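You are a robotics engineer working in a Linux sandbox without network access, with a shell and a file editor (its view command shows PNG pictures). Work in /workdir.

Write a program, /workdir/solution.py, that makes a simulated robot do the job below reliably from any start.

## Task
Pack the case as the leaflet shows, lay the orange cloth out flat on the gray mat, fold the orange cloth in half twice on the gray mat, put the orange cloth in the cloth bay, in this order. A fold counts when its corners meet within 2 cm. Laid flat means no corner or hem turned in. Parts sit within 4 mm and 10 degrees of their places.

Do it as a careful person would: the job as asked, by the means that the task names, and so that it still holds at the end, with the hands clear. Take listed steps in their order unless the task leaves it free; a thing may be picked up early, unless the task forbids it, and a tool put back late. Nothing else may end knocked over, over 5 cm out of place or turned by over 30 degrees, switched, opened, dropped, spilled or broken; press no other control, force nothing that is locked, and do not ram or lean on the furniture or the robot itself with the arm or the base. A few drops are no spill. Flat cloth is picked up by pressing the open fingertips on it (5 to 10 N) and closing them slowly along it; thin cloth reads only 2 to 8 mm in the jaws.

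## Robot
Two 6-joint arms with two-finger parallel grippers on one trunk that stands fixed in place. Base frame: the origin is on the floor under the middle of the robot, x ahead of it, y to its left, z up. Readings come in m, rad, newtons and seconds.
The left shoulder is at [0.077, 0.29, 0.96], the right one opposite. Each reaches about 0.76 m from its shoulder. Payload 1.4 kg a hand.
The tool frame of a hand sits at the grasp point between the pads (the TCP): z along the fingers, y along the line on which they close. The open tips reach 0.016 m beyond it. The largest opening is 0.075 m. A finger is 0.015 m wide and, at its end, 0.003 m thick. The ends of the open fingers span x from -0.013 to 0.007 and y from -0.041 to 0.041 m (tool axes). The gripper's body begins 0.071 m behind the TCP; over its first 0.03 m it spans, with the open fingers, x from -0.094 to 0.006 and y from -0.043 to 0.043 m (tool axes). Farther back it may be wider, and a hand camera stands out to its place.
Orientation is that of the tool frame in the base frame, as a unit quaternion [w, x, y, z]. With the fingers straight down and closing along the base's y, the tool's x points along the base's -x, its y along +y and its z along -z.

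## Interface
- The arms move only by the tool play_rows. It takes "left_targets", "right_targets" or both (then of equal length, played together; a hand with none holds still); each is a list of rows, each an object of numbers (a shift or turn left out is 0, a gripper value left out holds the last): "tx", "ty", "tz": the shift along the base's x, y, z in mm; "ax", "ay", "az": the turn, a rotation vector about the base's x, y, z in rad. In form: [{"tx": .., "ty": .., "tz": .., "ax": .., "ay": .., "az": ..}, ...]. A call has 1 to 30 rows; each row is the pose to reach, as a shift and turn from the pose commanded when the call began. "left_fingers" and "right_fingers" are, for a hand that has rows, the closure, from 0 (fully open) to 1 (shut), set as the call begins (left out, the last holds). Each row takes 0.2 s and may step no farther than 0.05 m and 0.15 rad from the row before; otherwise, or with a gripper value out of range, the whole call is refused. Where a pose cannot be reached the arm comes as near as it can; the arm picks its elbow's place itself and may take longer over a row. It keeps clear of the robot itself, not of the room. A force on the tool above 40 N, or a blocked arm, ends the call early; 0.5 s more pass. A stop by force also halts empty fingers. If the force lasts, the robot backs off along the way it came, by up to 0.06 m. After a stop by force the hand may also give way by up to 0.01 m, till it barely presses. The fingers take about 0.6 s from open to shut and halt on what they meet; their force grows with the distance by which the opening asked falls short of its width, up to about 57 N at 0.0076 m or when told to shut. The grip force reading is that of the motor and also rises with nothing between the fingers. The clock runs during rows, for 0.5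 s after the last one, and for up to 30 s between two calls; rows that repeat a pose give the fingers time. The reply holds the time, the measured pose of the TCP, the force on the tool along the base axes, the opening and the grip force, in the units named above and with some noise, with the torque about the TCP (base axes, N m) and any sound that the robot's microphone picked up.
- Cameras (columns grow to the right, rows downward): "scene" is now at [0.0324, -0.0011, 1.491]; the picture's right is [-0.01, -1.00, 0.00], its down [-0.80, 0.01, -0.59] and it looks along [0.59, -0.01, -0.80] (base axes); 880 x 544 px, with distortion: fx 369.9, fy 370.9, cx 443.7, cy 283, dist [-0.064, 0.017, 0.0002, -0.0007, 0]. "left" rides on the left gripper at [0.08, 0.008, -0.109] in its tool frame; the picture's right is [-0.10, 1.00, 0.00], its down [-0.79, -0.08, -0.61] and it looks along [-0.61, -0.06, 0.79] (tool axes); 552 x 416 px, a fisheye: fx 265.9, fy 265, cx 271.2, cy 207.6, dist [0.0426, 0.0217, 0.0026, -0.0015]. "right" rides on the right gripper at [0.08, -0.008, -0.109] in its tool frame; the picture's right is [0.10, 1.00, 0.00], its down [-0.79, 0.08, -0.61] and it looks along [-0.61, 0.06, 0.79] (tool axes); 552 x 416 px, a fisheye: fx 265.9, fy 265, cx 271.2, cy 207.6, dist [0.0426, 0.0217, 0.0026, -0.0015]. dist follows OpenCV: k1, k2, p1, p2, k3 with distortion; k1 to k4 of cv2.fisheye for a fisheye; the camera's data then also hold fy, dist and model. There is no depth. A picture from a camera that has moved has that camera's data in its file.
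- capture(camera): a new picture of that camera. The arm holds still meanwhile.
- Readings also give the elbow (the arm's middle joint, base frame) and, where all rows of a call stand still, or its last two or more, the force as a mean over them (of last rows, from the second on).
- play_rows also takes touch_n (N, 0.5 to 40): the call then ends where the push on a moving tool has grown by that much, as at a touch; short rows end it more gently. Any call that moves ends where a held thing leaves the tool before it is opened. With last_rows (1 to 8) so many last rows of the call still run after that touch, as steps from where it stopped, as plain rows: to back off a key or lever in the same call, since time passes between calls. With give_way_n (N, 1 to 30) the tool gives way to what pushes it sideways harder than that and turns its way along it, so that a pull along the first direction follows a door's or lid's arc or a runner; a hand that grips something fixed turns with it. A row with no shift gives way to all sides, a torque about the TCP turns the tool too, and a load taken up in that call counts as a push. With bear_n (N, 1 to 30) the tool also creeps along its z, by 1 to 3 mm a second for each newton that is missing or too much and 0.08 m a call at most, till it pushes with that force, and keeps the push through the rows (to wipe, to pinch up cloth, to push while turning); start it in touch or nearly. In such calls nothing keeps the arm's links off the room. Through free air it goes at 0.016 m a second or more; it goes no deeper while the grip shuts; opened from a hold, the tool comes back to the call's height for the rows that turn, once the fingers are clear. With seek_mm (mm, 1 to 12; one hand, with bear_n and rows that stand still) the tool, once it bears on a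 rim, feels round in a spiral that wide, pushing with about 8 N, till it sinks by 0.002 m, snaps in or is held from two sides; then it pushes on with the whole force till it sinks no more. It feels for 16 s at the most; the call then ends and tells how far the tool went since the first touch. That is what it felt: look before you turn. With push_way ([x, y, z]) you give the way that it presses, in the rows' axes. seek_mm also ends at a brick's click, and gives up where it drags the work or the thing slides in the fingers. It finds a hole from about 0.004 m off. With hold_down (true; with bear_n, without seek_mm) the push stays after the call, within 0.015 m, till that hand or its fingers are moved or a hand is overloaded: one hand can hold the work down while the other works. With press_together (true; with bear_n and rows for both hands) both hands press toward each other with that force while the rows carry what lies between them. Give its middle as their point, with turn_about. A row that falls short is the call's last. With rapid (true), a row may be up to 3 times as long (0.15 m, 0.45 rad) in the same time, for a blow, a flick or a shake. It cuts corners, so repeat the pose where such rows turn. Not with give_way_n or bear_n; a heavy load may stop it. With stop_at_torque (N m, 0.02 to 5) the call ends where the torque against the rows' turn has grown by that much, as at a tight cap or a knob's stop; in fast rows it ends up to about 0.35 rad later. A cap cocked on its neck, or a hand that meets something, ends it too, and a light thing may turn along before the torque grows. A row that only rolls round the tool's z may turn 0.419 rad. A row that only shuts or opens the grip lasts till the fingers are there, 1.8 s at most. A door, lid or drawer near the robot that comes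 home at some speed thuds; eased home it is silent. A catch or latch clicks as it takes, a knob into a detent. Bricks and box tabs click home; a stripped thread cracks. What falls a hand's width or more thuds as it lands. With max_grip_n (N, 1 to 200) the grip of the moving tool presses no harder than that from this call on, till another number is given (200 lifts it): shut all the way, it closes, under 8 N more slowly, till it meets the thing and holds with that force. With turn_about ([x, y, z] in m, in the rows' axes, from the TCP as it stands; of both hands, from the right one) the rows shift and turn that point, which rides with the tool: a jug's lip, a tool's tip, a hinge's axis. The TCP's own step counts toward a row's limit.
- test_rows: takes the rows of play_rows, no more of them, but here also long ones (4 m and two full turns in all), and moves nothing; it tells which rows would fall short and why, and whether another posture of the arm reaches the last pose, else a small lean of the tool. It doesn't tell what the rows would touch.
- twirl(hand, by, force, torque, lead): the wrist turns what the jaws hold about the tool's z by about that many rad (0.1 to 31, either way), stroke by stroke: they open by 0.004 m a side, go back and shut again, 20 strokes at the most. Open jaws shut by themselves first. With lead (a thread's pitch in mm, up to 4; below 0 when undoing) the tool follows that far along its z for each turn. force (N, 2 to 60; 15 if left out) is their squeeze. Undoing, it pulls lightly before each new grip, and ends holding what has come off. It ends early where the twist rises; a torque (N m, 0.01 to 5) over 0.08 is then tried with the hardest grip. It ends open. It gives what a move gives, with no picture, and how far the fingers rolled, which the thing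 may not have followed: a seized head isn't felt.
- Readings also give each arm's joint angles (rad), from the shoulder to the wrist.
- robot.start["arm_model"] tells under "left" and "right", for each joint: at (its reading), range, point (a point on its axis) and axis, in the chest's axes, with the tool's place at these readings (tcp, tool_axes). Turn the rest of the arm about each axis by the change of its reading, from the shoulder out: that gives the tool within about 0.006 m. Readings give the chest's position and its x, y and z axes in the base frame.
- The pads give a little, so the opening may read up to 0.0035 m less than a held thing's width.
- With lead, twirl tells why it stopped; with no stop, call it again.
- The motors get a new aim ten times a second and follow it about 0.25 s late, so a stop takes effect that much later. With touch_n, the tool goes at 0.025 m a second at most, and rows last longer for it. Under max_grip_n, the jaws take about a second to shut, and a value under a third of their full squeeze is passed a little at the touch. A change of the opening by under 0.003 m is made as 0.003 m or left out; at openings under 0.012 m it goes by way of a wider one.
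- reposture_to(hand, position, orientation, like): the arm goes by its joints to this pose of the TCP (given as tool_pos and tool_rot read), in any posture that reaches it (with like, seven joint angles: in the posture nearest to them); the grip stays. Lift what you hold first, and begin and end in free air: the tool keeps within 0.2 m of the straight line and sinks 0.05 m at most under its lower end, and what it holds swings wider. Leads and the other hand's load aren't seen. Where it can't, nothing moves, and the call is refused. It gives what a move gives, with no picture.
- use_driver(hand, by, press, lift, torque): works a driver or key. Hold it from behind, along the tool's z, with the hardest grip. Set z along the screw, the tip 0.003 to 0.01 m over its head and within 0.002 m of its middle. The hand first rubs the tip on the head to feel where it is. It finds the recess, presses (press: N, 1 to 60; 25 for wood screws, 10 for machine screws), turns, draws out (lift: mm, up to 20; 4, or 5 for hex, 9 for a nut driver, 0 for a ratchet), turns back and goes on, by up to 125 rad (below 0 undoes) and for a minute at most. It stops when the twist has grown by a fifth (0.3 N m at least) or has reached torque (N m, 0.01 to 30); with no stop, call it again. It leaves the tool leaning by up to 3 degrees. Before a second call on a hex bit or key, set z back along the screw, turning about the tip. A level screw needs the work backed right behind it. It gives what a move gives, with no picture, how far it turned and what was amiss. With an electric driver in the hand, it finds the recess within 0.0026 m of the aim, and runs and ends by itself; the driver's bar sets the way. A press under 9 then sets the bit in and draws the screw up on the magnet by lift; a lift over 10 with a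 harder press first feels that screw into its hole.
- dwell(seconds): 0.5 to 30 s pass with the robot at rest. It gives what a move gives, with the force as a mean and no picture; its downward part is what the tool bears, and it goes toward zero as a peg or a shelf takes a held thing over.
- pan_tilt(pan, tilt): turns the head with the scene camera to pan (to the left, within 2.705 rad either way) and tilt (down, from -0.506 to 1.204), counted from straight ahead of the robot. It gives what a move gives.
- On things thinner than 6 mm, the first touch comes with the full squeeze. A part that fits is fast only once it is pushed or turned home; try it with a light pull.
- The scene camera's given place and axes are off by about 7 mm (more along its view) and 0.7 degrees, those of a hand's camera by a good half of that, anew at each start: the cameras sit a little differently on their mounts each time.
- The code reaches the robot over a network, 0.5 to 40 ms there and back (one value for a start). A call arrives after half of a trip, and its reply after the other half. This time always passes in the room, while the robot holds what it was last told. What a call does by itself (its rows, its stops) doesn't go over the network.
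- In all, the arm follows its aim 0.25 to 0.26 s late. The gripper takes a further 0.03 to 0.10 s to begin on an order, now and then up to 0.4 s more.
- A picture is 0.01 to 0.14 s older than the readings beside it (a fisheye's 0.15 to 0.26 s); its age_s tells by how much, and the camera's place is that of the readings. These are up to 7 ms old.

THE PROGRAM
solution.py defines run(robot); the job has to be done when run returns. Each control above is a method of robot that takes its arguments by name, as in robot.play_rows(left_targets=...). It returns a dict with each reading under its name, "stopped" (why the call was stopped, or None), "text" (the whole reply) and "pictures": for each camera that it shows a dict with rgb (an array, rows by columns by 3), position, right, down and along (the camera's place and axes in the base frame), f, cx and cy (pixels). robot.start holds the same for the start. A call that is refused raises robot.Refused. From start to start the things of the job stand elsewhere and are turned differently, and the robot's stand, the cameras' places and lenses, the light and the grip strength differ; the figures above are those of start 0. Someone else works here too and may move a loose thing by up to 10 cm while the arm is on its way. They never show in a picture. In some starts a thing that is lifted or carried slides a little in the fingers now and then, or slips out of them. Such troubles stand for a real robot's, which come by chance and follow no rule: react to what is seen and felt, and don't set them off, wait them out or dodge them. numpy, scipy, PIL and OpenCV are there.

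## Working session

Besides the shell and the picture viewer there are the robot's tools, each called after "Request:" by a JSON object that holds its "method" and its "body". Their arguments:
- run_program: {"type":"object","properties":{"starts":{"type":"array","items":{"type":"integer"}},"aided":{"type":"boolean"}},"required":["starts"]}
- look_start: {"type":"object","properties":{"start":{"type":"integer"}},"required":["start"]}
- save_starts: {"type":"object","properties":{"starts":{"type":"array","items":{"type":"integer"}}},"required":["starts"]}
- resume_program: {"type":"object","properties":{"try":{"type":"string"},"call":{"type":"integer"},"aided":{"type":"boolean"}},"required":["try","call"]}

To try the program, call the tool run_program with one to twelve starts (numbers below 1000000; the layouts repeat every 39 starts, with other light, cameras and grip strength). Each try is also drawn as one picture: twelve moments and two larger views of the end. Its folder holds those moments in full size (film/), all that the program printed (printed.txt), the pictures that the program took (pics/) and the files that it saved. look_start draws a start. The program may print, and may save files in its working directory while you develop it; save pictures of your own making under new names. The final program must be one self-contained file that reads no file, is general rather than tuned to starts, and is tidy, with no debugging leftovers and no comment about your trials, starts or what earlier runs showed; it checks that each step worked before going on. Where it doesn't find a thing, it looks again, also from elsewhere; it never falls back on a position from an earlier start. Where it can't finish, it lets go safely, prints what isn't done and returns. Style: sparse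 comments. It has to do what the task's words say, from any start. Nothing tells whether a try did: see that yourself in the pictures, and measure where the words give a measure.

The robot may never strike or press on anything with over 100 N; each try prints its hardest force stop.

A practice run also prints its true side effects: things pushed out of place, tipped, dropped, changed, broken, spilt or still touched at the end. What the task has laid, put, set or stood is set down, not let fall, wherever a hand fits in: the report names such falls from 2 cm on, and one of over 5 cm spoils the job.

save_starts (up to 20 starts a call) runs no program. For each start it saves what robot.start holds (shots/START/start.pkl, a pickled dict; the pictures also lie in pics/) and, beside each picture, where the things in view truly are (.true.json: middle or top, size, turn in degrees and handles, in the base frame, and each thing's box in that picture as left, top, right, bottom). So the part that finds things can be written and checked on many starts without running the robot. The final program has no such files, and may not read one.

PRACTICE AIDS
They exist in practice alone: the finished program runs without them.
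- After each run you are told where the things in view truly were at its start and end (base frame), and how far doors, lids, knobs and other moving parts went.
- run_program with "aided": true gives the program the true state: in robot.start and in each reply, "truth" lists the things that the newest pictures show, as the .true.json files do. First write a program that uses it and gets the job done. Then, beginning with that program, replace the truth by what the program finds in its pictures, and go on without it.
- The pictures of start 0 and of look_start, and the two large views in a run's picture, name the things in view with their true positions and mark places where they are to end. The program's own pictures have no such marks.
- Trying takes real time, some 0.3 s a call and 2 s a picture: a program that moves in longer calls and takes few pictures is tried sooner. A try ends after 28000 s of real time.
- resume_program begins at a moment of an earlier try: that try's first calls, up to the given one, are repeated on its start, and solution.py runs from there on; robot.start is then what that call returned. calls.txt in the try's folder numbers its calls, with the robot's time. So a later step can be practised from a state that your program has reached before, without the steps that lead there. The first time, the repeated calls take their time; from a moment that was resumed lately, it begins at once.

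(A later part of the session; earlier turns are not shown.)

```bash
cd /workdir && cat src/c_arm.py devtail.py mk.sh
```

```text
OPEN, TIP = 0.075, 0.016
# A finger's outline: (tool x, distance outward from its inner face, tool z).
FINGER_BACK = np.array([[0.0053, 0.0028, 0.0154], [0.0054, 0.0076, -0.0116], [0.0059, 0.0231, -0.0504]])
FINGER_FACE = np.array([[0.0043, 0.0004, 0.0165], [-0.0078, -0.0002, 0.0135], [-0.0466, 0.0019, -0.0303]])
FINGER_ROOT = np.array([[0.006, 0.025, -0.066], [0.006, 0.0, -0.066], [-0.075, 0.0, -0.066], [-0.075, 0.025, -0.066]])
CAMERA_AT = {"left": vec(0.080, 0.008, -0.1096), "right": vec(0.080, -0.008, -0.1096)}


def on_finger(points, side, width):
    return points * (1, side, 1) + (0, side * width / 2, 0)


def finger_edges(width):
    edges = []
    for side in (-1, 1):
        back, face = on_finger(FINGER_BACK, side, width), on_finger(FINGER_FACE, side, width)
        edges += [line_edge(back[k], back[k + 1], (0, side, 0), ANY, count) for k, count in enumerate((10, 22))]
        edges += [line_edge(face[k], face[k + 1], (0, -side, 0), ANY, count) for k, count in enumerate((4, 20))]
        edges.append(np.tile(np.r_[(back[0] + face[0]) / 2, 0, 1, 0, UP, ANY, 0], (3, 1)))
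    return np.vstack(edges)


def twist_rates(point, origin, axes=np.eye(3)):
    """How a pose at the point moves with shifts along, and turns about, the axes through the origin."""
    return np.block([[axes, np.cross(axes.T, point - origin).T], [np.zeros((3, 3)), axes]])


class Arm:
    """One arm: its readings, its commanded pose and a learnt map from readings to the tool's true pose."""

    # Spreads of the joints' zeros, sag and play; the base, the links and the tool; a passing local error.
    DOUBT = np.r_[[0.05] * 6, [0.03] * 6, [0.002] * 6, [0.015] * 6,
                  ([0.002] * 3 + [0.004] * 3) * 4, [0.002] * 3, [0.008] * 3, [0.0005] * 3, [0.002] * 3]

    def __init__(self, name, start):
        self.name = name
        self.side = 1 if name == "left" else -1
        self.chain = Chain(start["arm_model"][name], pose(start["chest position"], np.array(start["chest axes"]).T))
        self.base = self.chain.points[0]
        self.q, self.heading = self.chain.home, np.zeros(6)
        self.lag = vec(0.005, 0.010, 0.009, 0.007, 0.005, 0.008)
        self.forget()
        self.take(start)
        self.command, self.aimed, self.way = self.chain.tool.copy(), self.q, np.zeros(6)
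        self.told_mount = inverse(self.command) @ View(start["pictures"][name]).told
        self.mount = pose(CAMERA_AT[name], self.told_mount[:3, :3])

    def forget(self):
        self.errors, self.cov = np.zeros(len(self.DOUBT)), np.diag(self.DOUBT ** 2)

    def recall(self, view):
        """Takes up the readings at which a picture was made."""
        self.set_reading(self.chain.forward(view.q)[0], view.q)
        self.heading, self.width = view.heading, view.opening

    def take(self, reply):
        """Takes in the readings of a reply."""
        w, x, y, z = reply[self.name + "_tool_rot"]
        self.width = reply[self.name + "_gripper_width"]
        self.squeeze = reply[self.name + "_gripper_force"]
        self.force = np.array(reply.get(self.name + "_mean force", reply[self.name + "_contact_force"]), float)
        joints = np.array(reply[self.name + "_joint angles"])[self.chain.used]
        self.set_reading(pose(reply[self.name + "_tool_pos"], Rotation.from_quat([x, y, z, w]).as_matrix()), joints)

    def set_reading(self, T, near):
        q = self.chain.solve(T, near)[0]
        keep = np.exp(-norm(q - self.q) / 0.6)
        self.errors[-6:] *= keep
        self.cov[-6:] *= keep
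        self.cov[:, -6:] *= keep
        self.cov[-6:, -6:] += np.diag(self.DOUBT[-6:] ** 2) * (1 - keep ** 2)
        self.heading = np.clip(self.heading + (q - self.q) / 0.01, -1, 1)
        self.q, self.read = q, T

    def rest_at(self, command):
        """Goes on from where the arm stands, after a move that did not end where it was aimed."""
        self.command, self.aimed = command, self.q
        self.way = np.clip((self.chain.solve(command, self.q)[0] - self.q) / self.lag, -1, 1)

    def _model(self, q, heading):
        """The true tool pose at these readings, its Jacobian and its rates by the learnt errors."""
        T, J, points = self.chain.forward(q)
        masses = np.array([points[2], points[3], apply(T, (-0.035, 0, -0.09))])
        share = np.array([[0, 0, 0], [0.8, 0.8, 1], [0, 0.8, 1], [0, 0, 1], [0, 0, 1], [0, 0, 1]])
        lever = np.sum(share[..., None] * (masses - points[:, None]), 1)
        load = np.sum(J[3:].T * np.cross(lever, -UP), 1) / 0.3 - (0, 2, 1.6, 0, 0, 0)
        e = self.errors
        T, J, points = self.chain.forward(q + e[:6] + e[6:12] * load + e[12:18] * heading)
        at = T[:3, 3]
        rates = [J, J * load, J * heading, twist_rates(at, self.base)]
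        for i in range(1, 5):
            axis, link = J[3:, i], unit(np.cross(J[3:, i], np.cross(points[i + 1] - points[i], J[3:, i])))
            rates.append(twist_rates(at, points[i], np.c_[axis, link, np.cross(axis, link)]))
        rates = np.hstack(rates + [twist_rates(at, at, T[:3, :3]), np.eye(6)])
        return nudged(T, rates[:, 18:] @ e[18:]), J, rates

    def true_at(self, q):
        return self._model(q, self.heading)[0]

    @property
    def T(self):
        return self.true_at(self.q)

    @property
    def at(self):
        return self.T[:3, 3]

    def doubt(self):
        rates = self._model(self.q, self.heading)[2]
        return rates @ self.cov @ rates.T

    def learn(self, T, information):
        """Takes in a measured true pose of the tool."""
        noise = np.linalg.inv(information + np.eye(6)) + spread(0.0002, 0.0008)
        before = self.errors.copy()
        for _ in range(3):
            guess, _, rates = self._model(self.q, self.heading)
            gain = self.cov @ rates.T @ np.linalg.inv(rates @ self.cov @ rates.T + noise)
            self.errors = before + gain @ (gap(guess, T) + rates @ (self.errors - before))
        self.cov = self.cov - gain @ rates @ self.cov
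        self.cov = (self.cov + self.cov.T) / 2

    def joints_for(self, T, near=None):
        """The readings at which the tool truly has this pose, and their margin to the joints' ends."""
        if near is None:
            near = self.guess(T)
        aim, margin = self.chain.forward(near)[0], -1.0
        for _ in range(4):
            miss = gap(self.true_at(near), T)
            aim = nudged(aim, miss)
            near, margin = self.chain.solve(aim, near)
            if norm(miss) < 0.004 or margin <= -1:
                break
        return near, margin

    def guess(self, T):
        """Joint angles from which the solver finds the elbow-up posture."""
        q, bend, _ = self.chain.postures(T)
        return q[0] - self.errors[:6] + vec(0, -0.5, 1, -0.5, 0, 0) * max(0.5 - bend[0], 0)

    def ease(self, T):
        """How far the joints stay from their ends and the elbow from straight at this pose; negative: out of reach."""
        q, margin = self.joints_for(T)
        shoulder, elbow, wrist = self.chain.forward(q)[2][1:4]
        return min(margin - 0.06, np.arccos(unit(elbow - shoulder) @ unit(wrist - elbow)) - 0.4)

    def hide_fingers(self, view):
        T, width = view.T @ inverse(self.mount), view.opening
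        for side in (-1, 1):
            view.cover(apply(T, on_finger(np.vstack([FINGER_BACK[:2], FINGER_FACE]), side, width)), 2)
            view.cover(apply(T, on_finger(np.vstack([FINGER_BACK[1:], FINGER_FACE[2:], FINGER_ROOT]), side, width)))
        rail = np.array([(0.008, y, -0.064) for y in np.linspace(-0.065, 0.065, 5)]
                        + [(0.008, y, -0.16) for y in (-0.06, 0.0, 0.06)])
        view.cover(apply(T, rail))

    def fit_mount(self, views):
        """Finds where the camera sits from the fingers' outline in its pictures."""
        T, cov = pose(self.mount[:3, 3]), spread(0.004, 0.005)
        for view in views:
            view.T = self.mount

        def edges_of(moved, view):
            return placed(finger_edges(view.opening), moved @ inverse(T))

        fit = Fit(views, edges_of, search_pose(views, edges_of, T, cov), cov, (4, 3, 2, 2), T)
        if fit.share > 0.4:
            self.mount = T @ inverse(fit.T) @ self.mount
        return fit.share > 0.4


class Unfinished(Exception):
    """A step that could not be done."""


class Rig:
    """The robot, moved and seen in the frame of the workplace."""

    ROW_KEYS = ("tx", "ty", "tz", "ax", "ay", "az")

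    def __init__(self, robot):
        self.robot = robot
        self.arms = {name: Arm(name, robot.start) for name in HANDS}
        self.left, self.right = self.arms["left"], self.arms["right"]
        self.site, self.reply, self.scene_fix = None, robot.start, np.eye(4)

    def _take(self, reply):
        self.reply = reply
        for arm in self.arms.values():
            arm.take(reply)
        return reply

    def _rows(self, arm, poses):
        return [dict(zip(self.ROW_KEYS, map(float, gap(arm.command, T) * (1e3, 1e3, 1e3, 1, 1, 1)))) for T in poses]

    @staticmethod
    def _commands(arm, path):
        """Poses to command for a path of joint angles, each joint led by what its friction holds it back."""
        poses, last, way = [], arm.command, arm.way
        for before, q in zip([arm.aimed] + path, path):
            way = np.clip(way + (q - before) / 0.0015, -1, 1)
            T = arm.chain.forward(q + arm.lag * way)[0]
            step = gap(last, T)
            last = nudged(last, step / max(1.0, norm(step[:3]) / 0.049, norm(step[3:]) / 0.148))
            poses.append(last)
        return poses, way

    def play(self, paths, opening=None, free=True, **options):
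        """Plays paths of joint angles, {arm: [q, ...]}; returns why it stopped, or None."""
        count = max(len(path) for path in paths.values())
        for first in range(0, count, 30):
            call, plans = dict(options), {}
            for arm, path in paths.items():
                path = (list(path) + [path[-1]] * count)[first:min(first + 30, count)]
                plans[arm] = (arm.command, path[-1], *self._commands(arm, path))
                call[arm.name + "_targets"] = self._rows(arm, plans[arm][2])
                width = opening.get(arm) if isinstance(opening, dict) else opening
                if width is not None:
                    call[arm.name + "_fingers"] = float(np.clip(1 - width / OPEN, 0, 1))
            stopped = self._take(self.robot.play_rows(**call))["stopped"]
            for arm, (began, goal, poses, way) in plans.items():
                if stopped:
                    arm.rest_at(arm.read if "measured" in stopped else self._command_at_stop(arm, [began] + poses))
                else:
                    arm.command, arm.aimed, arm.way = poses[-1], goal, way
                    if free:
                        self._trim(arm, goal)
            if stopped:
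                return stopped
        return None

    @staticmethod
    def _command_at_stop(arm, poses):
        line = np.array([T[:3, 3] for T in poses])
        nearest = poses[int(np.argmin(np.linalg.norm(line - arm.read[:3, 3], axis=1)))]
        way = unit(line[-1] - line[0])
        return shifted(nearest, way * (way @ (arm.read[:3, 3] - nearest[:3, 3])))

    @staticmethod
    def _trim(arm, goal):
        """Puts a part of the last miss down to a commanded pose that is not where it was thought to be."""
        miss = gap(arm.chain.forward(goal)[0], arm.read)
        arm.command = nudged(arm.command, miss * (0.8 if norm(miss[:3]) > 0.006 else 0.25))

    @staticmethod
    def _counts(marks, step):
        """Rows needed between the poses, each a step (or 3.5 times that in rad) long."""
        ways = [gap(a, b) for a, b in zip(marks, marks[1:])]
        return [int(np.ceil(max(norm(way[:3]) / step, norm(way[3:]) / min(3.5 * step + 0.02, 0.12), 1e-6)))
                for way in ways]

    def line(self, arm, poses, step=0.03, start=None, counts=None):
        """Joint angles along straight lines through the poses."""
        path, q = [], arm.aimed if start is None else start
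        marks = [arm.true_at(q)] + list(poses)
        for now, T, count in zip(marks, poses, self._counts(marks, step) if counts is None else counts):
            for k in range(count):
                q, margin = arm.joints_for(nudged(now, gap(now, T) * (k + 1) / count), q)
                if margin < -0.03:
                    raise Unfinished("a pose is out of the %s arm's reach" % arm.name)
                path.append(q)
        return path

    def lines(self, routes, step=0.03, rest=0):
        """Paths that take the arms through their poses, {arm: [T, ...]}, in step with each other."""
        counts = np.max([self._counts([arm.true_at(arm.aimed)] + poses, step) for arm, poses in routes.items()], 0)
        paths = {arm: self.line(arm, poses, counts=counts) for arm, poses in routes.items()}
        return {arm: path + path[-1:] * rest for arm, path in paths.items()}

    def swing(self, arm, T, step=0.04, start=None):
        """Joint angles along an easy arc to the pose."""
        q = arm.aimed if start is None else start
        goal, margin = arm.joints_for(T)
        if margin < -0.03:
            raise Unfinished("a pose is out of the %s arm's reach" % arm.name)
        marks = [arm.chain.forward(q + (goal - q) * s)[0] for s in np.linspace(0, 1, 7)]
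        ways = np.array([gap(a, b) for a, b in zip(marks, marks[1:])])
        cost = np.maximum(np.linalg.norm(ways[:, :3], axis=1) / step, np.linalg.norm(ways[:, 3:], axis=1) / (3 * step))
        count = int(np.ceil(6 * cost.max() + 1e-6))
        return [q + (goal - q) * s for s in np.r_[np.arange(1, count), count - 0.3, count] / count]

    def move(self, arm, poses, step=0.03, opening=None, rest=0, **options):
        path = self.line(arm, poses, step)
        return self.play({arm: path + path[-1:] * rest}, opening, **options)

    def go(self, goals, opening=None, step=0.04):
        return self.play({arm: (path := self.swing(arm, T, step)) + path[-1:] for arm, T in goals.items()}, opening)

    def hold(self, arms, opening=None, rows=1, **options):
        """Stands still, so that the fingers can act."""
        call = dict(options)
        for arm in arms:
            call[arm.name + "_targets"] = [{"tx": 0.0}] * rows
            if opening is not None:
                call[arm.name + "_fingers"] = float(np.clip(1 - opening / OPEN, 0, 1))
        return self._take(self.robot.play_rows(**call))

    def line_up(self, arm, T, tolerance, tries=4):
        """Comes down onto a pose by the same short way each time, aiming off by what it missed the time before."""
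        aim, aside = T, 0.002 * unit(np.cross(UP, T[:3, 3] - arm.base))
        for _ in range(tries):
            top = shifted(aim, aside + 0.007 * UP)
            stopped = self.move(arm, [top, top, shifted(aim, 0.004 * UP), aim], 0.02, rest=1, free=False)
            miss = gap(arm.T, T)
            log('   line up', miss * 1000)  # DEV
            if stopped or norm(miss[:3] * (1, 1, 0.4)) < tolerance:
                break
            aim = nudged(aim, miss * (0.85 if norm(miss[:3]) > 0.0025 else 0.4))
        return stopped

    def reachable(self, arm, path):
        """Whether the robot itself finds these joint angles in reach and clear of its own body."""
        picks = [path[i] for i in np.unique(np.linspace(0, len(path) - 1, 30).astype(int))]
        rows = self._rows(arm, [arm.chain.forward(q)[0] for q in picks])
        try:
            return "short" not in self.robot.test_rows(**{arm.name + "_targets": rows})["text"]
        except self.robot.Refused:
            return False

    def snapshot(self, arm):
        view = View(self.robot.capture(camera=arm.name)["pictures"][arm.name])
        arm.set_reading(view.told @ inverse(arm.told_mount), arm.q)
        view.q, view.heading, view.opening = arm.q, arm.heading, arm.width
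        return view

    def look(self, arm, covers=(), pressing=False):
        """A picture from the arm's camera. The fixtures in it refine what is known of the arm, unless a load bends it."""
        return self.register(arm, self.snapshot(arm), covers, pressing)

    def register(self, arm, view, covers=(), pressing=False):
        view.T = arm.T @ arm.mount
        arm.hide_fingers(view)
        open_view = view.blind
        for body in covers:
            view.cover(body)
        cov = 2 * arm.doubt() + (spread(0.003, 0.012) if pressing else spread(0.0007, 0.003))
        vague = np.sqrt(np.trace(cov[3:, 3:])) > 0.014
        fit = self.site.locate(view, arm.at, cov, search=vague)
        if not fit.good and not vague:
            fit = self.site.locate(view, arm.at, 9 * cov, search=True)
        if fit.good and not pressing:
            arm.learn(view.T @ inverse(arm.mount), fit.information / 2)
            view.T = arm.T @ arm.mount
        view.tool, view.blind, view.located = view.T @ inverse(arm.mount), open_view, fit.good
        return view

    def scene(self):
        view = View(self.robot.capture(camera="scene")["pictures"]["scene"])
        view.T = view.told @ self.scene_fix
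        if self.site is None:
            self.site = Site(view)
        else:
            self.site.locate(view, apply(self.site.poses["case"], TABLE_Z * UP), spread(0.003, 0.004))
        self.scene_fix = inverse(view.told) @ view.T
        return view

    def face(self, point):
        """Turns the head to a point."""
        way = point - View(self.robot.start["pictures"]["scene"]).eye
        tilt = np.arctan2(-way[2], np.hypot(way[0], way[1]))
        self._take(self.robot.pan_tilt(pan=float(np.arctan2(way[1], way[0])), tilt=float(min(tilt, 1.2))))

    def park(self, arms, opening=None):
        """Swings the arms out to the sides, out of the scene camera's way."""
        self.go({arm: pose(arm.base * (1, 1, 0) + (0.05, 0.27 * arm.side, 0.96), facing_down(1.4 * arm.side))
                 for arm in arms}, opening)

    def hover(self, arm, point, yaw=0.0, lean=0.0):
        """The most upright pose in reach at a point; yaw and lean count from the arm's own direction."""
        bearing = np.arctan2(*(point - arm.base)[1::-1])
        for extra in np.arange(0.0, 1.0, 0.1):
            T = pose(point, rot_z(bearing) @ rot([0, -lean - extra, 0]) @ facing_down(yaw))
            if arm.ease(T) > 0.06:
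                break
        return T

    def calibrate(self):
        """Finds the fixtures, then learns each arm's errors from pictures of them. Returns all the views."""
        self.go({arm: shifted(arm.T, (0, 0, max(0.0, 0.97 - arm.at[2]))) for arm in self.arms.values()}, OPEN)
        self.park(self.arms.values())
        for point in ((0.36, -0.14), (0.4, 0.0), (0.33, -0.25), (0.3, -0.1)):
            self.face(vec(*point, TABLE_Z))
            self.site = None
            overview = self.scene()
            if self.site.found:
                break
        else:
            raise Unfinished("the case and the mat were not found")
        case, mat = self.site.poses["case"], self.site.poses["mat"]
        tours = {
            self.right: [(case, (-0.03, -0.03, 0.93), 0.0, 0.075), (case, (-0.05, 0.02, 0.88), 0.9, 0.05),
                         (case, (0.06, -0.21, 0.95), 0.5, 0.075), (case, (-0.02, -0.25, 0.95), -0.9, 0.04),
                         (case, (-0.04, -0.26, 0.96), 1.2, 0.075)],
            self.left: [(mat, (-0.03, -0.17, 0.95), -0.5, 0.075), (mat, (-0.02, -0.1, 0.9), 0.3, 0.04),
                        (mat, (0.02, 0.0, 0.96), 0.0, 0.06), (mat, (-0.04, 0.1, 0.92), -1.0, 0.075)]}
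        views = {}
        for arm, tour in tours.items():
            views[arm] = []
            for frame, point, yaw, opening in tour:
                self.go({arm: self.hover(arm, apply(frame, point), yaw)}, opening)
                views[arm].append(self.snapshot(arm))
            self.park([arm], OPEN)
        for arm in tours:
            if not arm.fit_mount(views[arm]):
                raise Unfinished("the %s hand's fingers were not made out" % arm.name)
        for final in (False, True):
            for arm in tours:
                arm.forget()
                for view in views[arm]:
                    arm.recall(view)
                    self.register(arm, view)
                arm.take(self.reply)
            located = [overview] + [view for arm in tours for view in views[arm] if view.located]
            for _ in range(0 if final else 3):
                self.site.adjust(located)
        self.scene_fix = inverse(overview.told) @ overview.T
        if any(sum(view.located for view in views[arm]) < 2 for arm in tours):
            raise Unfinished("the hands' cameras did not find the case and the mat")
        return [overview] + views[self.right]

# ---- dev only ----
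import pickle, time as _time, traceback, os
_LOG=open('log.txt','w')
_now=[0.0,0]
def log(*a):
    _LOG.write('[%d %.0fs] '%(_now[1],_now[0])+' '.join(np.array2string(x,precision=4,suppress_small=True,max_line_width=250) if isinstance(x,np.ndarray) else ('%.4f'%x if isinstance(x,float) else str(x)) for x in a)+'\n'); _LOG.flush()
class Tap:
    def __init__(s,robot):
        s.r=robot; s.start=robot.start; s.Refused=robot.Refused; s.rec=[]; s.truth=robot.start.get('truth'); s.hook=None
    def __getattr__(s,n):
        f=getattr(s.r,n)
        def g(**k):
            _now[1]+=1
            r=f(**k); _now[0]=r.get('time',_now[0])
            if r.get('truth'): s.truth=r['truth']
            if r.get('stopped'): log('  STOP',r['stopped'][:250])
            s.rec.append((n,k,r)); return r
        return g
def checkpoint(name,rig,**extra):
    rb=rig.robot; rig.robot=None
    try: pickle.dump((_now[1],dict(site=rig.site.__dict__,fix=rig.scene_fix,arms={n:{k:v for k,v in a.__dict__.items() if k!='chain'} for n,a in rig.arms.items()},start=rb.start0 if 'start0' in rb.__dict__ else rb.start,extra=extra)),open('cp_%s.pkl'%name,'wb'))
    finally: rig.robot=rb
    log('checkpoint',name,'call',_now[1])
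def restore(robot,path):
    n,d=pickle.load(open(path,'rb')); now=robot.start; robot.start=d['start']; robot.start0=d['start']; rig=Rig(robot); _now[1]=n
    rig.site=Site.__new__(Site); rig.site.__dict__.update(d['site']); rig.scene_fix=d['fix']
    for k,a in rig.arms.items():
        a.__dict__.update(d['arms'][k])
        if 'aimed' not in d['arms'][k]: a.rest_at(a.command)
    return rig,d['extra']
_V={}; _look=Rig.look; _scene=Rig.scene
def _keep(rig,v):
    _V[_now[1]]=pack_views([v])[0]; _V['site']=rig.site.__dict__; return v
Rig.look=lambda self,*a,**k:_keep(self,_look(self,*a,**k))
Rig.scene=lambda self,*a,**k:_keep(self,_scene(self,*a,**k))
def run(robot):
    robot=Tap(robot); t=_time.time()
    try: experiment(robot)
    except Exception:
        log(traceback.format_exc()); print(traceback.format_exc()[-600:])
    finally:
        log('wall',_time.time()-t); pickle.dump((robot.start,robot.rec),open('rec.pkl','wb')); pickle.dump(_V,open('views.pkl','wb'))
def pack_views(views): return [{k:v for k,v in w.__dict__.items() if k not in ('_tones','shades')} for w in views]
def unpack_views(ds):
    out=[]
    for d in ds:
        v=View.__new__(View); v.__dict__.update(d); v._tones={}; v.shades=None; out.append(v)
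    return out
START=int(os.path.basename(os.getcwd()).split('start')[-1]) if 'start' in os.path.basename(os.getcwd()) else -1
def quick(robot):
    """calibration from the 008 runs, without the tour"""
    n,d=pickle.load(open('/workdir/runs/008_start%d/cp_cal.pkl'%START,'rb')); rig=Rig(robot)
    rig.site=Site.__new__(Site); rig.site.__dict__.update(d['site']); rig.scene_fix=d['fix']
    for k,a in rig.arms.items():
        for key in ('errors','cov','mount'): setattr(a,key,d['arms'][k][key])
    rig.go({arm: shifted(arm.T, (0, 0, max(0.0, 0.97 - arm.at[2]))) for arm in rig.arms.values()}, OPEN)
    rig.park(rig.arms.values()); rig.face(apply(rig.site.poses['mat'],(0,-0.06,TABLE_Z)))
    return rig
def true_cloth(rig,note=''):
    T=rig.robot.truth; m=[t for t in rig.robot.start['truth'] if t['name']=='gray mat'][0]['top']
    c=[t for t in T if t['name']=='orange cloth']
    if not c: log(note,'cloth not in truth'); return None,None
    c=c[0]; own=np.array(c['own_corners'])-(m[0],m[1],0)
    log(note,'TRUE open',c['lies_open'],'top',c['top_z'],'corners',(own-(0,0,TABLE_Z)).round(3).__mul__(1000).astype(int).tolist())
    M=rig.site.poses['mat']
    return apply(M,own),apply(M,np.array(c['centre'])-(m[0],m[1],0))
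PICS=0
#!/bin/bash
cat /workdir/src/[a-y]_*.py /workdir/devtail.py $1 > /workdir/solution.py; python3 -m py_compile /workdir/solution.py; date
```

```bash
cd /workdir && cat src/a_geom.py src/f_plan.py && cat /tmp/e3.py /tmp/routes.py osheet.py ol.py dev.py rsheet.py
```

```text
"""Packs the tape care case, then spreads, folds and stows the orange cloth."""
import itertools

import cv2
import numpy as np
from scipy import ndimage, optimize
from scipy.spatial.transform import Rotation

UP = np.array([0.0, 0.0, 1.0])
DOWN = np.diag([-1.0, 1.0, -1.0])
HANDS = ("left", "right")


def vec(*values):
    return np.array(values, float)


def unit(v):
    v = np.asarray(v, float)
    return v / (np.linalg.norm(v, axis=-1, keepdims=True) + 1e-12)


def norm(v):
    return float(np.linalg.norm(v))


def dot(a, b):
    return np.sum(a * b, -1)


def rot(rotvec):
    return cv2.Rodrigues(np.asarray(rotvec, float))[0]


def rotvec(matrix):
    return Rotation.from_matrix(matrix).as_rotvec()


def rot_z(angle):
    return rot([0.0, 0.0, angle])


def wrap(angle, period=2 * np.pi):
    return (angle + period / 2) % period - period / 2


def pose(position, matrix=None):
    T = np.eye(4)
    T[:3, 3] = position
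    if matrix is not None:
        T[:3, :3] = matrix
    return T


def inverse(T):
    return pose(-T[:3, :3].T @ T[:3, 3], T[:3, :3].T)


def apply(T, points):
    return np.asarray(points, float) @ T[:3, :3].T + T[:3, 3]


def shifted(T, shift):
    return pose(T[:3, 3] + shift, T[:3, :3])


def nudged(T, step):
    """T shifted by step[:3] and turned by step[3:], both in the base's axes."""
    return pose(T[:3, 3] + step[:3], rot(step[3:]) @ T[:3, :3])


def gap(A, B):
    """The step that nudges pose A onto pose B."""
    return np.r_[B[:3, 3] - A[:3, 3], rotvec(B[:3, :3] @ A[:3, :3].T)]


def facing_down(yaw=0.0, lean=0.0):
    """Tool axes; a positive lean swings the fingertips away from the hand camera's side."""
    return rot_z(yaw) @ rot([0.0, -lean, 0.0]) @ DOWN


class View:
    """One picture with its lens and the pose of its camera."""

    def __init__(self, picture):
        self.rgb = np.ascontiguousarray(picture["rgb"], np.uint8)
        self.height, self.width = self.rgb.shape[:2]
        self.focal = vec(picture["f"], picture.get("fy", picture["f"]))
        self.centre = vec(picture["cx"], picture["cy"])
        self.dist = np.r_[np.asarray(picture.get("dist", []), float), np.zeros(5)]
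        self.fisheye = picture.get("model") == "fisheye"
        u, _, vt = np.linalg.svd(np.array([picture[k] for k in ("right", "down", "along")], float).T)
        self.told = pose(picture["position"], u @ vt)
        self.T = self.told.copy()
        self.blind = np.zeros((self.height, self.width), bool)
        if self.fisheye:
            rows, columns = np.ogrid[:self.height, :self.width]
            self.blind = np.hypot(columns - self.centre[0], rows - self.centre[1]) > 1.13 * self.focal[0]
        self._tones, self.shades = {}, None

    @property
    def eye(self):
        return self.T[:3, 3]

    def _distort(self, xy):
        k1, k2, p1, p2, k3 = self.dist[:5]
        x, y = xy[..., 0], xy[..., 1]
        r2 = np.minimum(x * x + y * y, 4.0)
        gain = 1 + r2 * (k1 + r2 * (k2 + r2 * k3))
        return np.stack([x * gain + 2 * p1 * x * y + p2 * (r2 + 2 * x * x),
                         y * gain + 2 * p2 * x * y + p1 * (r2 + 2 * y * y)], -1)

    def _bend(self, angle):
        k, a2 = self.dist, angle * angle
        return 1 + a2 * (k[0] + a2 * (k[1] + a2 * (k[2] + a2 * k[3])))

    def project(self, points, T=None):
        T = self.T if T is None else T
        p = (np.asarray(points, float) - T[:3, 3]) @ T[:3, :3]
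        if self.fisheye:
            r = np.hypot(p[..., 0], p[..., 1]) + 1e-12
            angle = np.minimum(np.arctan2(r, p[..., 2]), 1.7)
            xy = p[..., :2] * (angle * self._bend(angle) / r)[..., None]
        else:
            xy = self._distort(p[..., :2] / np.maximum(p[..., 2:], 1e-3))
        return xy * self.focal + self.centre

    def rays(self, pixels):
        seen = (np.asarray(pixels, float) - self.centre) / self.focal
        if self.fisheye:
            r = np.linalg.norm(seen, axis=-1) + 1e-12
            angle = r.copy()
            for _ in range(8):
                angle = r / self._bend(angle)
            d = np.concatenate([seen * (np.sin(angle) / r)[..., None], np.cos(angle)[..., None]], -1)
        else:
            xy = seen.copy()
            for _ in range(10):
                xy += seen - self._distort(xy)
            d = unit(np.concatenate([xy, np.ones_like(xy[..., :1])], -1))
        return d @ self.T[:3, :3].T

    def on_plane(self, pixels, z):
        d = self.rays(pixels)
        return self.eye + d * ((z - self.eye[2]) / np.minimum(d[..., 2], -1e-6))[..., None]

    def tones(self, blur):
        """Brightness and the red and green shares of it."""
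        if blur not in self._tones:
            smooth = cv2.GaussianBlur(self.rgb.astype(np.float32), (0, 0), blur) + 8
            total = smooth.sum(2)
            self._tones[blur] = np.dstack([total / 3, smooth[..., 0] / total, smooth[..., 1] / total])
        return self._tones[blur]

    def cover(self, points, margin=4):
        """Marks what lies behind the convex body with these corners as not seen."""
        mask = np.zeros(self.blind.shape, np.uint8)
        hull = cv2.convexHull(np.clip(self.project(points), -2000, 3000).astype(np.int32))
        cv2.fillConvexPoly(mask, hull, 1)
        cv2.polylines(mask, [hull], True, 1, 2 * margin + 1)
        self.blind = self.blind | (mask > 0)

    def sees(self, pixels, margin=3):
        u, v = pixels[..., 0], pixels[..., 1]
        inside = (u >= margin) & (u < self.width - margin) & (v >= margin) & (v < self.height - margin)
        rows = np.clip(np.round(v), 0, self.height - 1).astype(int)
        columns = np.clip(np.round(u), 0, self.width - 1).astype(int)
        return inside & ~self.blind[rows, columns]


def sample(image, pixels):
    """Bilinear values of a float32 image at pixels of any shape."""
    flat = np.asarray(pixels, np.float32).reshape(-1, 2)
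    padded = np.zeros(((len(flat) // 1024 + 1) * 1024, 2), np.float32)
    padded[:len(flat)] = flat
    out = cv2.remap(image, padded.reshape(-1, 1024, 2), None, cv2.INTER_LINEAR, borderMode=cv2.BORDER_REPLICATE)
    return out.reshape((-1,) + image.shape[2:])[:len(flat)].reshape(np.shape(pixels)[:-1] + image.shape[2:])


class Chain:
    """Kinematics of one arm, from the model that the robot gives."""

    def __init__(self, model, chest):
        self.used = [i for i, axis in enumerate(model["axis"]) if norm(axis) > 0.5]
        self.home = np.array(model["at"])[self.used]
        self.limits = np.array(model["range"])[self.used]
        self.points = apply(chest, np.array(model["point"])[self.used])
        self.axes = unit(np.array(model["axis"])[self.used]) @ chest[:3, :3].T
        u, _, vt = np.linalg.svd(np.array(model["tool_axes"]).T)
        self.tool = chest @ pose(model["tcp"], u @ vt)
        wrist = self.points[4] + self.axes[4] * ((self.points[5] - self.points[4]) @ self.axes[4])
        self.wrist = apply(inverse(self.tool), wrist)
        self.lengths = np.linalg.norm(np.diff(np.vstack([self.points[1:4], wrist]), axis=0), axis=1)
        self.zero, _, turns = self._layout(self.tool[None])
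        self.signs = np.sign(np.sum(turns[0] * self.axes, 1))

    def _layout(self, T):
        """For tool poses, elbow up: the angles between the links, the joints' places and their axes."""
        x, y, z = T[:, :3, :3].transpose(2, 0, 1)
        wrist = T[:, :3, :3] @ self.wrist + T[:, :3, 3]
        out = unit((wrist - self.points[0]) * (1, 1, 0))
        side = np.cross(UP, out)
        link = unit(z - side * dot(z, side)[:, None])
        ahead = np.cross(link, side)
        offset = self.points[1] - self.points[0]
        shoulder = self.points[0] + norm(offset[:2]) * out + offset[2] * UP
        upper, lower, last = self.lengths
        span = wrist - last * link - shoulder
        bend = np.arccos(np.clip((dot(span, span) - upper ** 2 - lower ** 2) / (2 * upper * lower), -1, 1))
        pitch = np.arctan2(dot(span, out), span[:, 2]) - np.arctan2(lower * np.sin(bend), upper + lower * np.cos(bend))
        elbow = shoulder + upper * (np.sin(pitch)[:, None] * out + np.cos(pitch)[:, None] * UP)
        angles = np.c_[np.arctan2(out[:, 1], out[:, 0]), pitch, bend,
                       np.arctan2(dot(link, out), link[:, 2]) - pitch - bend,
                       np.arcsin(np.clip(dot(z, side), -1, 1)), np.arctan2(dot(y, ahead), -dot(x, ahead))]
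        return (angles, np.stack([shoulder, elbow, shoulder + span, wrist + 0.04 * ahead], 1),
                np.stack([0 * z + UP, side, side, side, ahead, z], 1))

    def postures(self, T):
        """For tool poses: elbow-up joint angles, the elbow's bend, and the shoulder, the elbow and the wrist's motors."""
        angles, joints, _ = self._layout(np.reshape(T, (-1, 4, 4)))
        middle = self.limits.mean(1)
        return middle + wrap(self.home + self.signs * (angles - self.zero) - middle), angles[:, 2], joints

    def forward(self, q):
        """The tool's pose, its Jacobian and a point on each joint's axis."""
        T = np.eye(4)
        points, axes = np.zeros((6, 3)), np.zeros((6, 3))
        for i in range(6):
            points[i], axes[i] = T[:3, :3] @ self.points[i] + T[:3, 3], T[:3, :3] @ self.axes[i]
            R = rot(self.axes[i] * (q[i] - self.home[i]))
            T = T @ pose(self.points[i] - R @ self.points[i], R)
        T = T @ self.tool
        return T, np.vstack([np.cross(axes, T[:3, 3] - points).T, axes.T]), points

    def solve(self, T, q=None):
        """Joint angles for a tool pose and how far they stay inside their ranges (negative: out of reach)."""
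        q = np.array(self.home if q is None else q)
        for _ in range(40):
            now, J, _ = self.forward(q)
            miss = gap(now, T)
            if norm(miss) < 2e-4:
                return q, float(np.min(np.minimum(q - self.limits[:, 0], self.limits[:, 1] - q)))
            step = J.T @ np.linalg.solve(J @ J.T + 1e-5 * np.eye(6), miss)
            q = np.clip(q + step * min(1.0, 0.5 / (np.abs(step).max() + 1e-9)),
                        self.limits[:, 0] - 0.3, self.limits[:, 1] + 0.3)
        return q, -1.0


PAD = vec(-0.002, 0.0, 0.009)
# A finger along tool z, from its root to its tip: z, how far it spans toward -x, its thickness.
FINGER_SIZE = np.array([[-0.078, -0.050, -0.012, TIP], [-0.094, -0.065, -0.030, -0.008], [0.028, 0.023, 0.0076, 0.003]])
CLEAR_Z = 0.86


def outside(*gaps):
    gaps = np.array(gaps)
    return np.linalg.norm(np.maximum(gaps, 0), axis=0) + np.minimum(gaps.max(0), 0)


def hand_gap(points, width):
    """Distances of points in the tool's frame from the fingers, the gripper's body, the wrist and the camera."""
    x, y, z = points.T
    span, thickness = (np.interp(z, FINGER_SIZE[0], size) for size in FINGER_SIZE[1:])
    out = np.abs(y) - width / 2
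    return np.min([outside(0.75 * (span - x), x - 0.006, -out, 0.9 * (out - thickness), z - TIP, -0.078 - z),
                   outside(-0.094 - x, x - 0.006, np.abs(y) - 0.05, z + 0.068, -0.135 - z),
                   outside(np.hypot(x + 0.044, y) - 0.04, z + 0.1, -0.26 - z),
                   np.sqrt((x - np.clip(x, 0, 0.086)) ** 2 + y ** 2 + (z + 0.116) ** 2) - 0.018], 0)


def hand_outline(width):
    """Points of the hand that could touch a floor, in the tool's frame."""
    z = np.linspace(-0.078, TIP, 12)
    span, thickness = (np.interp(z, FINGER_SIZE[0], size) for size in FINGER_SIZE[1:])
    fingers = [np.c_[x, side * (width / 2 + out), z] for x in (span, 0 * z + 0.006) for side in (-1, 1)
               for out in (0 * z, thickness)]
    camera = [(0.086 + 0.017 * np.sin(a), y, 0.017 * np.cos(a) - 0.116) for a in (0, 0.8, 1.6) for y in (-0.02, 0.02)]
    return np.vstack(fingers + [camera, list(itertools.product((-0.094,), (-0.04, 0.04), (-0.07, -0.135)))])


class Room:
    """What the hand has to keep clear of."""

    def __init__(self, site, bodies=()):
        self.site = site
        y, z = np.mgrid[-0.39:0.5:0.015, 0:0.27:0.015].reshape(2, -1)
        keep = (y > -0.13) | ((y < -0.16) & (z < 0.13))
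        leaflet_and_shirt = np.c_[np.where(y > -0.13, 0.18 + 0.36 * z, 0.2 + 0.5 * z), y, TABLE_Z + z][keep]
        pegs = [ring_edge(top, PEG_RADIUS, ANY, 12)[:, :3] for top in (TALL_PEG, SHORT_PEG)]
        stand = np.vstack([np.mgrid[0.04:0.166:0.0125, -0.44:0.441:0.011, 0.863:0.864].reshape(3, -1).T,
                           np.mgrid[0.165:0.166, -0.44:0.441:0.011, 0.815:0.86:0.012].reshape(3, -1).T])
        self.points = np.vstack([apply(site.poses["case"], np.vstack([leaflet_and_shirt, *pegs])), stand, *bodies])

    def clearance(self, T, width, near=None):
        """How far the hand at this pose stays from things, and how far above its least height over the floor."""
        points = self.points if near is None else near
        outline = hand_outline(width)
        low = apply(T, outline) - (0.0025 + 0.04 * np.maximum(-outline[:, 2:], 0)) * UP
        low = low[low[:, 2] < RIM_Z + 0.01]
        around = low + 0.003 * np.array([[[1, 1, 0]], [[1, -1, 0]], [[-1, 1, 0]], [[-1, -1, 0]]])
        return (np.min(hand_gap(apply(inverse(T), points), width), initial=0.05),
                np.min(low[:, 2] - self.site.floor(around), initial=0.01))

    def around(self, point, reach=0.2):
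        return self.points[np.linalg.norm(self.points - point, axis=1) < reach]


def lifted(T, width, load=None, z=CLEAR_Z):
    """The pose straight above at which the hand and its load (points in the tool's frame) stay over this height."""
    points = hand_outline(width) if load is None else np.vstack([hand_outline(width), load])
    return shifted(T, max(0.0, z - apply(T, points)[:, 2].min()) * UP)


class Grasp:
    """A way to hold a part: the tool's pose in the part's frame."""

    def __init__(self, point, axes, width, cost=0.0):
        self.T, self.width, self.cost = pose(point, axes) @ pose(-PAD), width, cost
        self.opening = min(width + 0.02, OPEN)
        self.letting_go = min(width + 0.012, OPEN)


def plain_grasps(shape):
    ways = [(0.0, 2 * shape.radius, 0.0)]
    if isinstance(shape, Block):
        ways.append((np.pi / 2, 2 * shape.half[0], 3.0))
    return [Grasp(height * UP, facing_down(yaw, lean), width, cost + 0.3 * k + 0.5 * (lean < 0))
            for yaw, width, cost in ways for k, height in enumerate(shape.holds)
            for lean in (0, 0.15, 0.3, 0.42, 0.55, -0.15, -0.3, -0.42, -0.55)]


def turning_grasps(shape, T):
    """Grasps of a part that is off its foot, to carry it level or, by a quarter turn, to right it."""
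    up = T[2, :3]
    if isinstance(shape, Block):
        points, width, yaws = np.outer((0.015, 0.021), UP), 2 * shape.half[0], (-np.pi / 2, np.pi / 2)
    else:
        bearing = np.arctan2(up[1], up[0])
        points, width, yaws = np.outer(shape.holds, UP), 2 * shape.radius, (bearing, bearing + np.pi)
    return [Grasp(point + back * up, facing_down(yaw, lean), width, 100 * back)
            for point in points for back in (0.0, 0.003, 0.005) for yaw in yaws
            for lean in np.arange(-np.pi, np.pi, np.pi / 24)]


class Planner:
    """Chooses the grasp and the tool's poses for carrying a part from one pose to one of several others."""

    def __init__(self, arm, room):
        self.arm, self.room, self.barred = arm, room, []

    def _ranked(self, poses, width, load, steepest):
        ranked, near = [], {}
        for T, cost in poses:
            tilt = np.arccos(np.clip(-T[2, 2], -1, 1))
            if tilt > steepest or any(norm(gap(T, other)) < 0.01 for other in self.barred):
                continue
            cell = tuple(T[:2, 3] // 0.05)
            if cell not in near:
                near[cell] = self.room.around(T[:3, 3], 0.25)
            aside, above = self.room.clearance(T, width, near[cell])
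            if aside > 0.002 and above > -0.0005:
                facing = unit(self.arm.base[:2] - T[:2, 3]) @ unit(T[:2, 0])
                ranked.append([cost + 3 * tilt ** 2 + 8 * max(0.0, 1 - aside / 0.018) ** 2 + 0.3 * (1 - facing),
                               T, lifted(T, width, load)])
        return sorted(ranked, key=lambda entry: entry[0])

    def _reached(self, ranked, limit):
        best = (limit, None)
        for cost, T, high in ranked:
            if cost >= best[0]:
                break
            ease = self.arm.ease(T)
            ease = min(ease, self.arm.ease(high)) if ease > 0 else ease
            if ease > 0:
                best = min(best, (cost + 3 * max(0.0, 1 - ease / 0.3) ** 2, T), key=lambda entry: entry[0])
        return best

    def carry(self, shape, grasps, sources, goals, steepest=0.7):
        """The cheapest (cost, grasp, tool pose to pick, tool pose to place), or None. Goals come with a cost each."""
        options = []
        for grasp in grasps:
            load = apply(inverse(grasp.T), shape.hull[::5])
            picks = self._ranked([(T @ grasp.T, 0.0) for T in sources], grasp.opening, load, steepest)
            places = picks and self._ranked([(T @ grasp.T, cost) for T, cost in goals], grasp.letting_go, load, steepest)
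            if places:
                options.append((grasp.cost + picks[0][0] + places[0][0], grasp, picks, places))
        best = (np.inf, None)
        for least, grasp, picks, places in sorted(options, key=lambda option: option[0]):
            if least >= best[0]:
                break
            pick_cost, pick = self._reached(picks, best[0] - least + picks[0][0])
            if pick is not None:
                place_cost, place = self._reached(places, best[0] - grasp.cost - pick_cost)
                if place is not None:
                    best = (grasp.cost + pick_cost + place_cost, grasp, pick, place)
        return best if best[1] else None
def experiment(robot):
    rig=quick(robot); F=Folder(rig); A=None
    for n,(which,across) in enumerate(SEQ[START]):
        o=F.survey()
        log('area',o.area,[(((c.point-F.mat)*1000).astype(int)[:2].tolist(),round(np.degrees(c.angle)),round(c.flaw,1)) for c in o.corners])
        if which=='best': c=min(o.corners,key=lambda c:c.flaw)
        elif which=='A': c=min(o.corners,key=lambda c:norm(c.point-A))
        else: c=max(o.corners,key=lambda c:norm(c.point-A))
        H=F.kite(c,across); log('KITE',which,across,H.cost)
        if not np.isfinite(H.cost): continue
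        F.pinch(H); F.carry(H,range(1,7),0.035,3); F.carry(H,range(7,14),0.03); F.let_go(H); A=H.routes[rig.left][-1]
    F.survey()
SEQ={1:[('best',1),('C',1),('C',0),('A',1),('A',0),('C',1)],4:[('best',0),('C',0),('C',1),('A',0),('A',1),('C',0)],
     8:[('best',1),('A',1),('C',1),('C',0),('A',0),('C',1)],32:[('best',0),('C',1),('A',1),('C',0),('A',0),('C',0)]}
def flat(p,z=TABLE_Z): return vec(p[0],p[1],z)
def arc(a,b,height,n=7,end=0.004):
    s=np.linspace(0,1,n+1); u=(1-np.cos(np.pi*s))/2; u=0.5*u+0.5*s
    return [a+(b-a)*uu+(height*np.abs(np.sin(np.pi*ss))**0.8+end*ss)*UP for uu,ss in zip(u,s)]
def place_for(mat): return vec(np.clip(0.385,mat[0]-0.045,mat[0]+0.025),np.clip(0.065,mat[1]-0.06,mat[1]+0.06),TABLE_Z)
# osheet.py out cols size run[:calls] ...  top-down scene views with outline corners and true corners
from ol import *
import re,ast
out,cols,size=sys.argv[1],int(sys.argv[2]),int(sys.argv[3]); ims=[]
for a in sys.argv[4:]:
    run,_,calls=a.partition(':'); run='runs/'+run; V=pickle.load(open(run+'/views.pkl','rb')); site=Site.__new__(Site); site.__dict__.update(V.pop('site')); txt=open(run+'/log.txt').read()
    for n in ([int(c) for c in calls.split(',')] if calls else [n for n in V if not V[n]['fisheye']]):
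        v=unpack_views([V[n]])[0]; o=Outline(v,site); m=re.search(r'\[%d \d+s\].*TRUE open (\S+) top \S+ corners (.*)'%n,txt)
        half=float(os.environ.get('HALF',0.25)); mid=o.middle if 'HALF' in os.environ and o.area>0.001 else None
        im,px=draw(v,site,None if 'NOC' in os.environ else o,size,half,mid,note='%s:%d %s'%(run.split('start')[-1],n,m[1][:4] if m else ''))
        if m:
            for k,c in enumerate(ast.literal_eval(m[2])): p=px(apply(site.poses['mat'],vec(*c)/1000)); cv2.drawMarker(im,p,(0,0,255),0,6); cv2.putText(im,str(k),(p[0]-10,p[1]+12),0,.4,(80,80,255))
        ims.append(im)
    while not calls and len(ims)%cols: ims.append(ims[0]*0)
tile(ims,cols,out)
from dev import *
def draw(v,site,o,size=400,half=0.25,mid=None,note=''):
    M=site.poses['mat'][:3,3] if mid is None else mid; k=size/2/half
    X,Y=np.meshgrid(M[0]+half-np.arange(size)/k,M[1]+half-np.arange(size)/k,indexing='ij')
    im=sample(v.rgb.astype(np.float32),v.project(np.stack([X,Y,X*0+.741],-1))).astype(np.uint8).copy()
    px=lambda p:(int(round((M[1]+half-p[1])*k)),int(round((M[0]+half-p[0])*k)))
    if o is not None:
      for c in o.corners:
        cv2.circle(im,px(c.point),3,(0,255,255),1); cv2.putText(im,'%.1f'%c.flaw,(px(c.point)[0]+4,px(c.point)[1]),0,.4,(255,255,0))
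    cv2.putText(im,note,(2,12),0,.45,(255,255,0))
    return im,px
if __name__=='__main__':
  ims=[]
  for s in STARTS:
    rig,views,d=load_rig('runs/008_start%d/cp_cal.pkl'%s); t=time.time(); o=Outline(views[0],rig.site); F=Folder(rig)
    c=min(o.corners,key=lambda c:c.flaw); t1=time.time(); H=F.kite(c)
    print(s,'%.2f %.2f'%(t1-t,time.time()-t1),o.area,H.cost,H.angles[rig.left][[0,6,-1]].round(2).tolist() if np.isfinite(H.cost) else '')
    ims.append(draw(views[0],rig.site,o,300,0.2,o.middle,str(s))[0])
  tile(ims,4,'v/a.png')
import sys,glob,pickle,time,os
src=''.join(open(f).read() for f in sorted(glob.glob('/workdir/src/[a-y]_*.py')))
open('/tmp/lib_all.py','w').write(src)
exec(compile(src,'/tmp/lib_all.py','exec'))
np.set_printoptions(precision=4,suppress=True,linewidth=200)
from truth import truth
def unpack_views(ds):
    out=[]
    for d in ds:
        v=View.__new__(View); v.__dict__.update(d); v._tones={}; v.shades=None; out.append(v)
    return out
def load_cp(path):
    n,d=pickle.load(open(path,'rb'))
    site=Site.__new__(Site); site.__dict__.update(d['site'])
    return site,unpack_views(d['extra'].get('views',[])),d
def tile(ims,cols,out):
    h=max(i.shape[0] for i in ims); w=max(i.shape[1] for i in ims)
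    ims=[cv2.copyMakeBorder(i,0,h-i.shape[0],0,w-i.shape[1],0) for i in ims]
    while len(ims)%cols: ims.append(ims[0]*0)
    cv2.imwrite(out,np.vstack([np.hstack(ims[i:i+cols]) for i in range(0,len(ims),cols)])[...,::-1])
TRUE_NAMES={'head cleaner bottle':'cleaner bottle'}
def true_parts(s,site,T=None):
    T=T or truth(s%39); C=site.poses['case']; off=-vec(*[t for t in truth(s%39) if t['name']=='tape care case'][0]['centre'][:2],0)
    out={}
    for t in T:
        n=TRUE_NAMES.get(t['name'],t['name'])
        if n=='leader roll': n='red leader roll' if 'red leader roll' not in out else 'green leader roll'
        if n in SHAPES and n not in out: out[n]=(apply(C,t['centre']+off),np.radians(t['yaw'])+rotvec(C[:3,:3])[2],t['tilt'])
    return out
STARTS=(0,1,4,7,8,11,14,19,25,32,33,35)
def log(*a):
    if os.environ.get('L'): print(*a)
class FakeRobot:
    Refused=RuntimeError
    def __init__(s,start): s.start=start
def load_rig(path):
    site,views,d=load_cp(path); rig=Rig(FakeRobot(d['start'])); rig.site=site; rig.scene_fix=d['fix']
    for k,a in rig.arms.items(): a.__dict__.update(d['arms'][k])
    return rig,views,d
PICS=0
def true_cloth(*a): pass
import sys,cv2,pickle,numpy as np
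# rsheet.py run out cols size call[:x0,y0,x1,y1] ...   (call numbers as in log.txt, from rec.pkl; env OFF = first call of a resumed run)
import os
run,out,cols,size=sys.argv[1],sys.argv[2],int(sys.argv[3]),int(sys.argv[4]); off=int(os.environ.get('OFF',0))
start,rec=pickle.load(open(run+'/rec.pkl','rb')); ims=[]; crop=None
args=sys.argv[5:]
if args and args[0]=='all': args=[str(i+1+off)+(args[1] if len(args)>1 else '') for i,r in enumerate(rec) if r[0]=='capture']
for n in args:
    if ':' in n: n,c=n.split(':'); crop=list(map(int,c.split(','))) if c else None
    im=list(rec[int(n)-1-off][2]['pictures'].values())[0]['rgb'][...,::-1]
    if crop: im=im[crop[1]:crop[3],crop[0]:crop[2]]
    h=size*3//4; s=min(size/im.shape[1],h/im.shape[0]); im=cv2.resize(np.ascontiguousarray(im),None,fx=s,fy=s,interpolation=cv2.INTER_AREA if s<1 else cv2.INTER_CUBIC)
    o=np.zeros((h,size,3),np.uint8); o[:im.shape[0],:im.shape[1]]=im[:h,:size]; cv2.putText(o,n,(3,14),0,.5,(0,255,255),1); ims.append(o)
while len(ims)%cols: ims.append(ims[0]*0)
cv2.imwrite(out,np.vstack([np.hstack(ims[i:i+cols]) for i in range(0,len(ims),cols)]))
```

```bash
cd /workdir && python3 - <<'E'
import json,glob
t=json.load(open('shots/0/pics/000_scene.true.json')) if glob.glob('shots/0/pics/*scene*.true.json') else None
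print(glob.glob('shots/0/*'),glob.glob('shots/0/pics/*'))
for x in (t if isinstance(t,list) else t.get('things',t)):
    if 'cloth' in x['name'] or 'mat' in x['name'] or 'shirt' in x['name']: print(x)
E
ls v | head -50
```

```text
['shots/0/start.pkl', 'shots/0/pics'] ['shots/0/pics/000_scene.png', 'shots/0/pics/000_left.json', 'shots/0/pics/000_left.png', 'shots/0/pics/000_scene.json', 'shots/0/pics/000_scene.true.json', 'shots/0/pics/000_right.true.json', 'shots/0/pics/000_right.png', 'shots/0/pics/000_left.true.json', 'shots/0/pics/000_right.json']
{'name': 'orange cloth', 'centre': [0.459, 0.244, 0.753], 'corners': [[0.539, 0.15, 0.746], [0.507, 0.333, 0.758], [0.447, 0.353, 0.746], [0.407, 0.147, 0.769]], 'top_z': 0.791, 'own_corners': [[0.447, 0.353, 0.746], [0.47, 0.293, 0.741], [0.539, 0.15, 0.746], [0.383, 0.254, 0.741]], 'lies_open': 0.29, 'box': [287, 296, 380, 359]}
{'name': 'gray mat', 'top': [0.445, 0.14, 0.74], 'size': [0.4, 0.36], 'yaw': -90.0}
{'name': 'cloth bay', 'top': [0.508, -0.182, 0.753], 'size': [0.196, 0.176], 'yaw': -90.0}
a.png
an0_1.png
an0_2.png
an5_1.png
an5_2.png
b.png
c.png
c0.png
c1.png
dbg.py
det.py
exp_pack.py
plan.py
```

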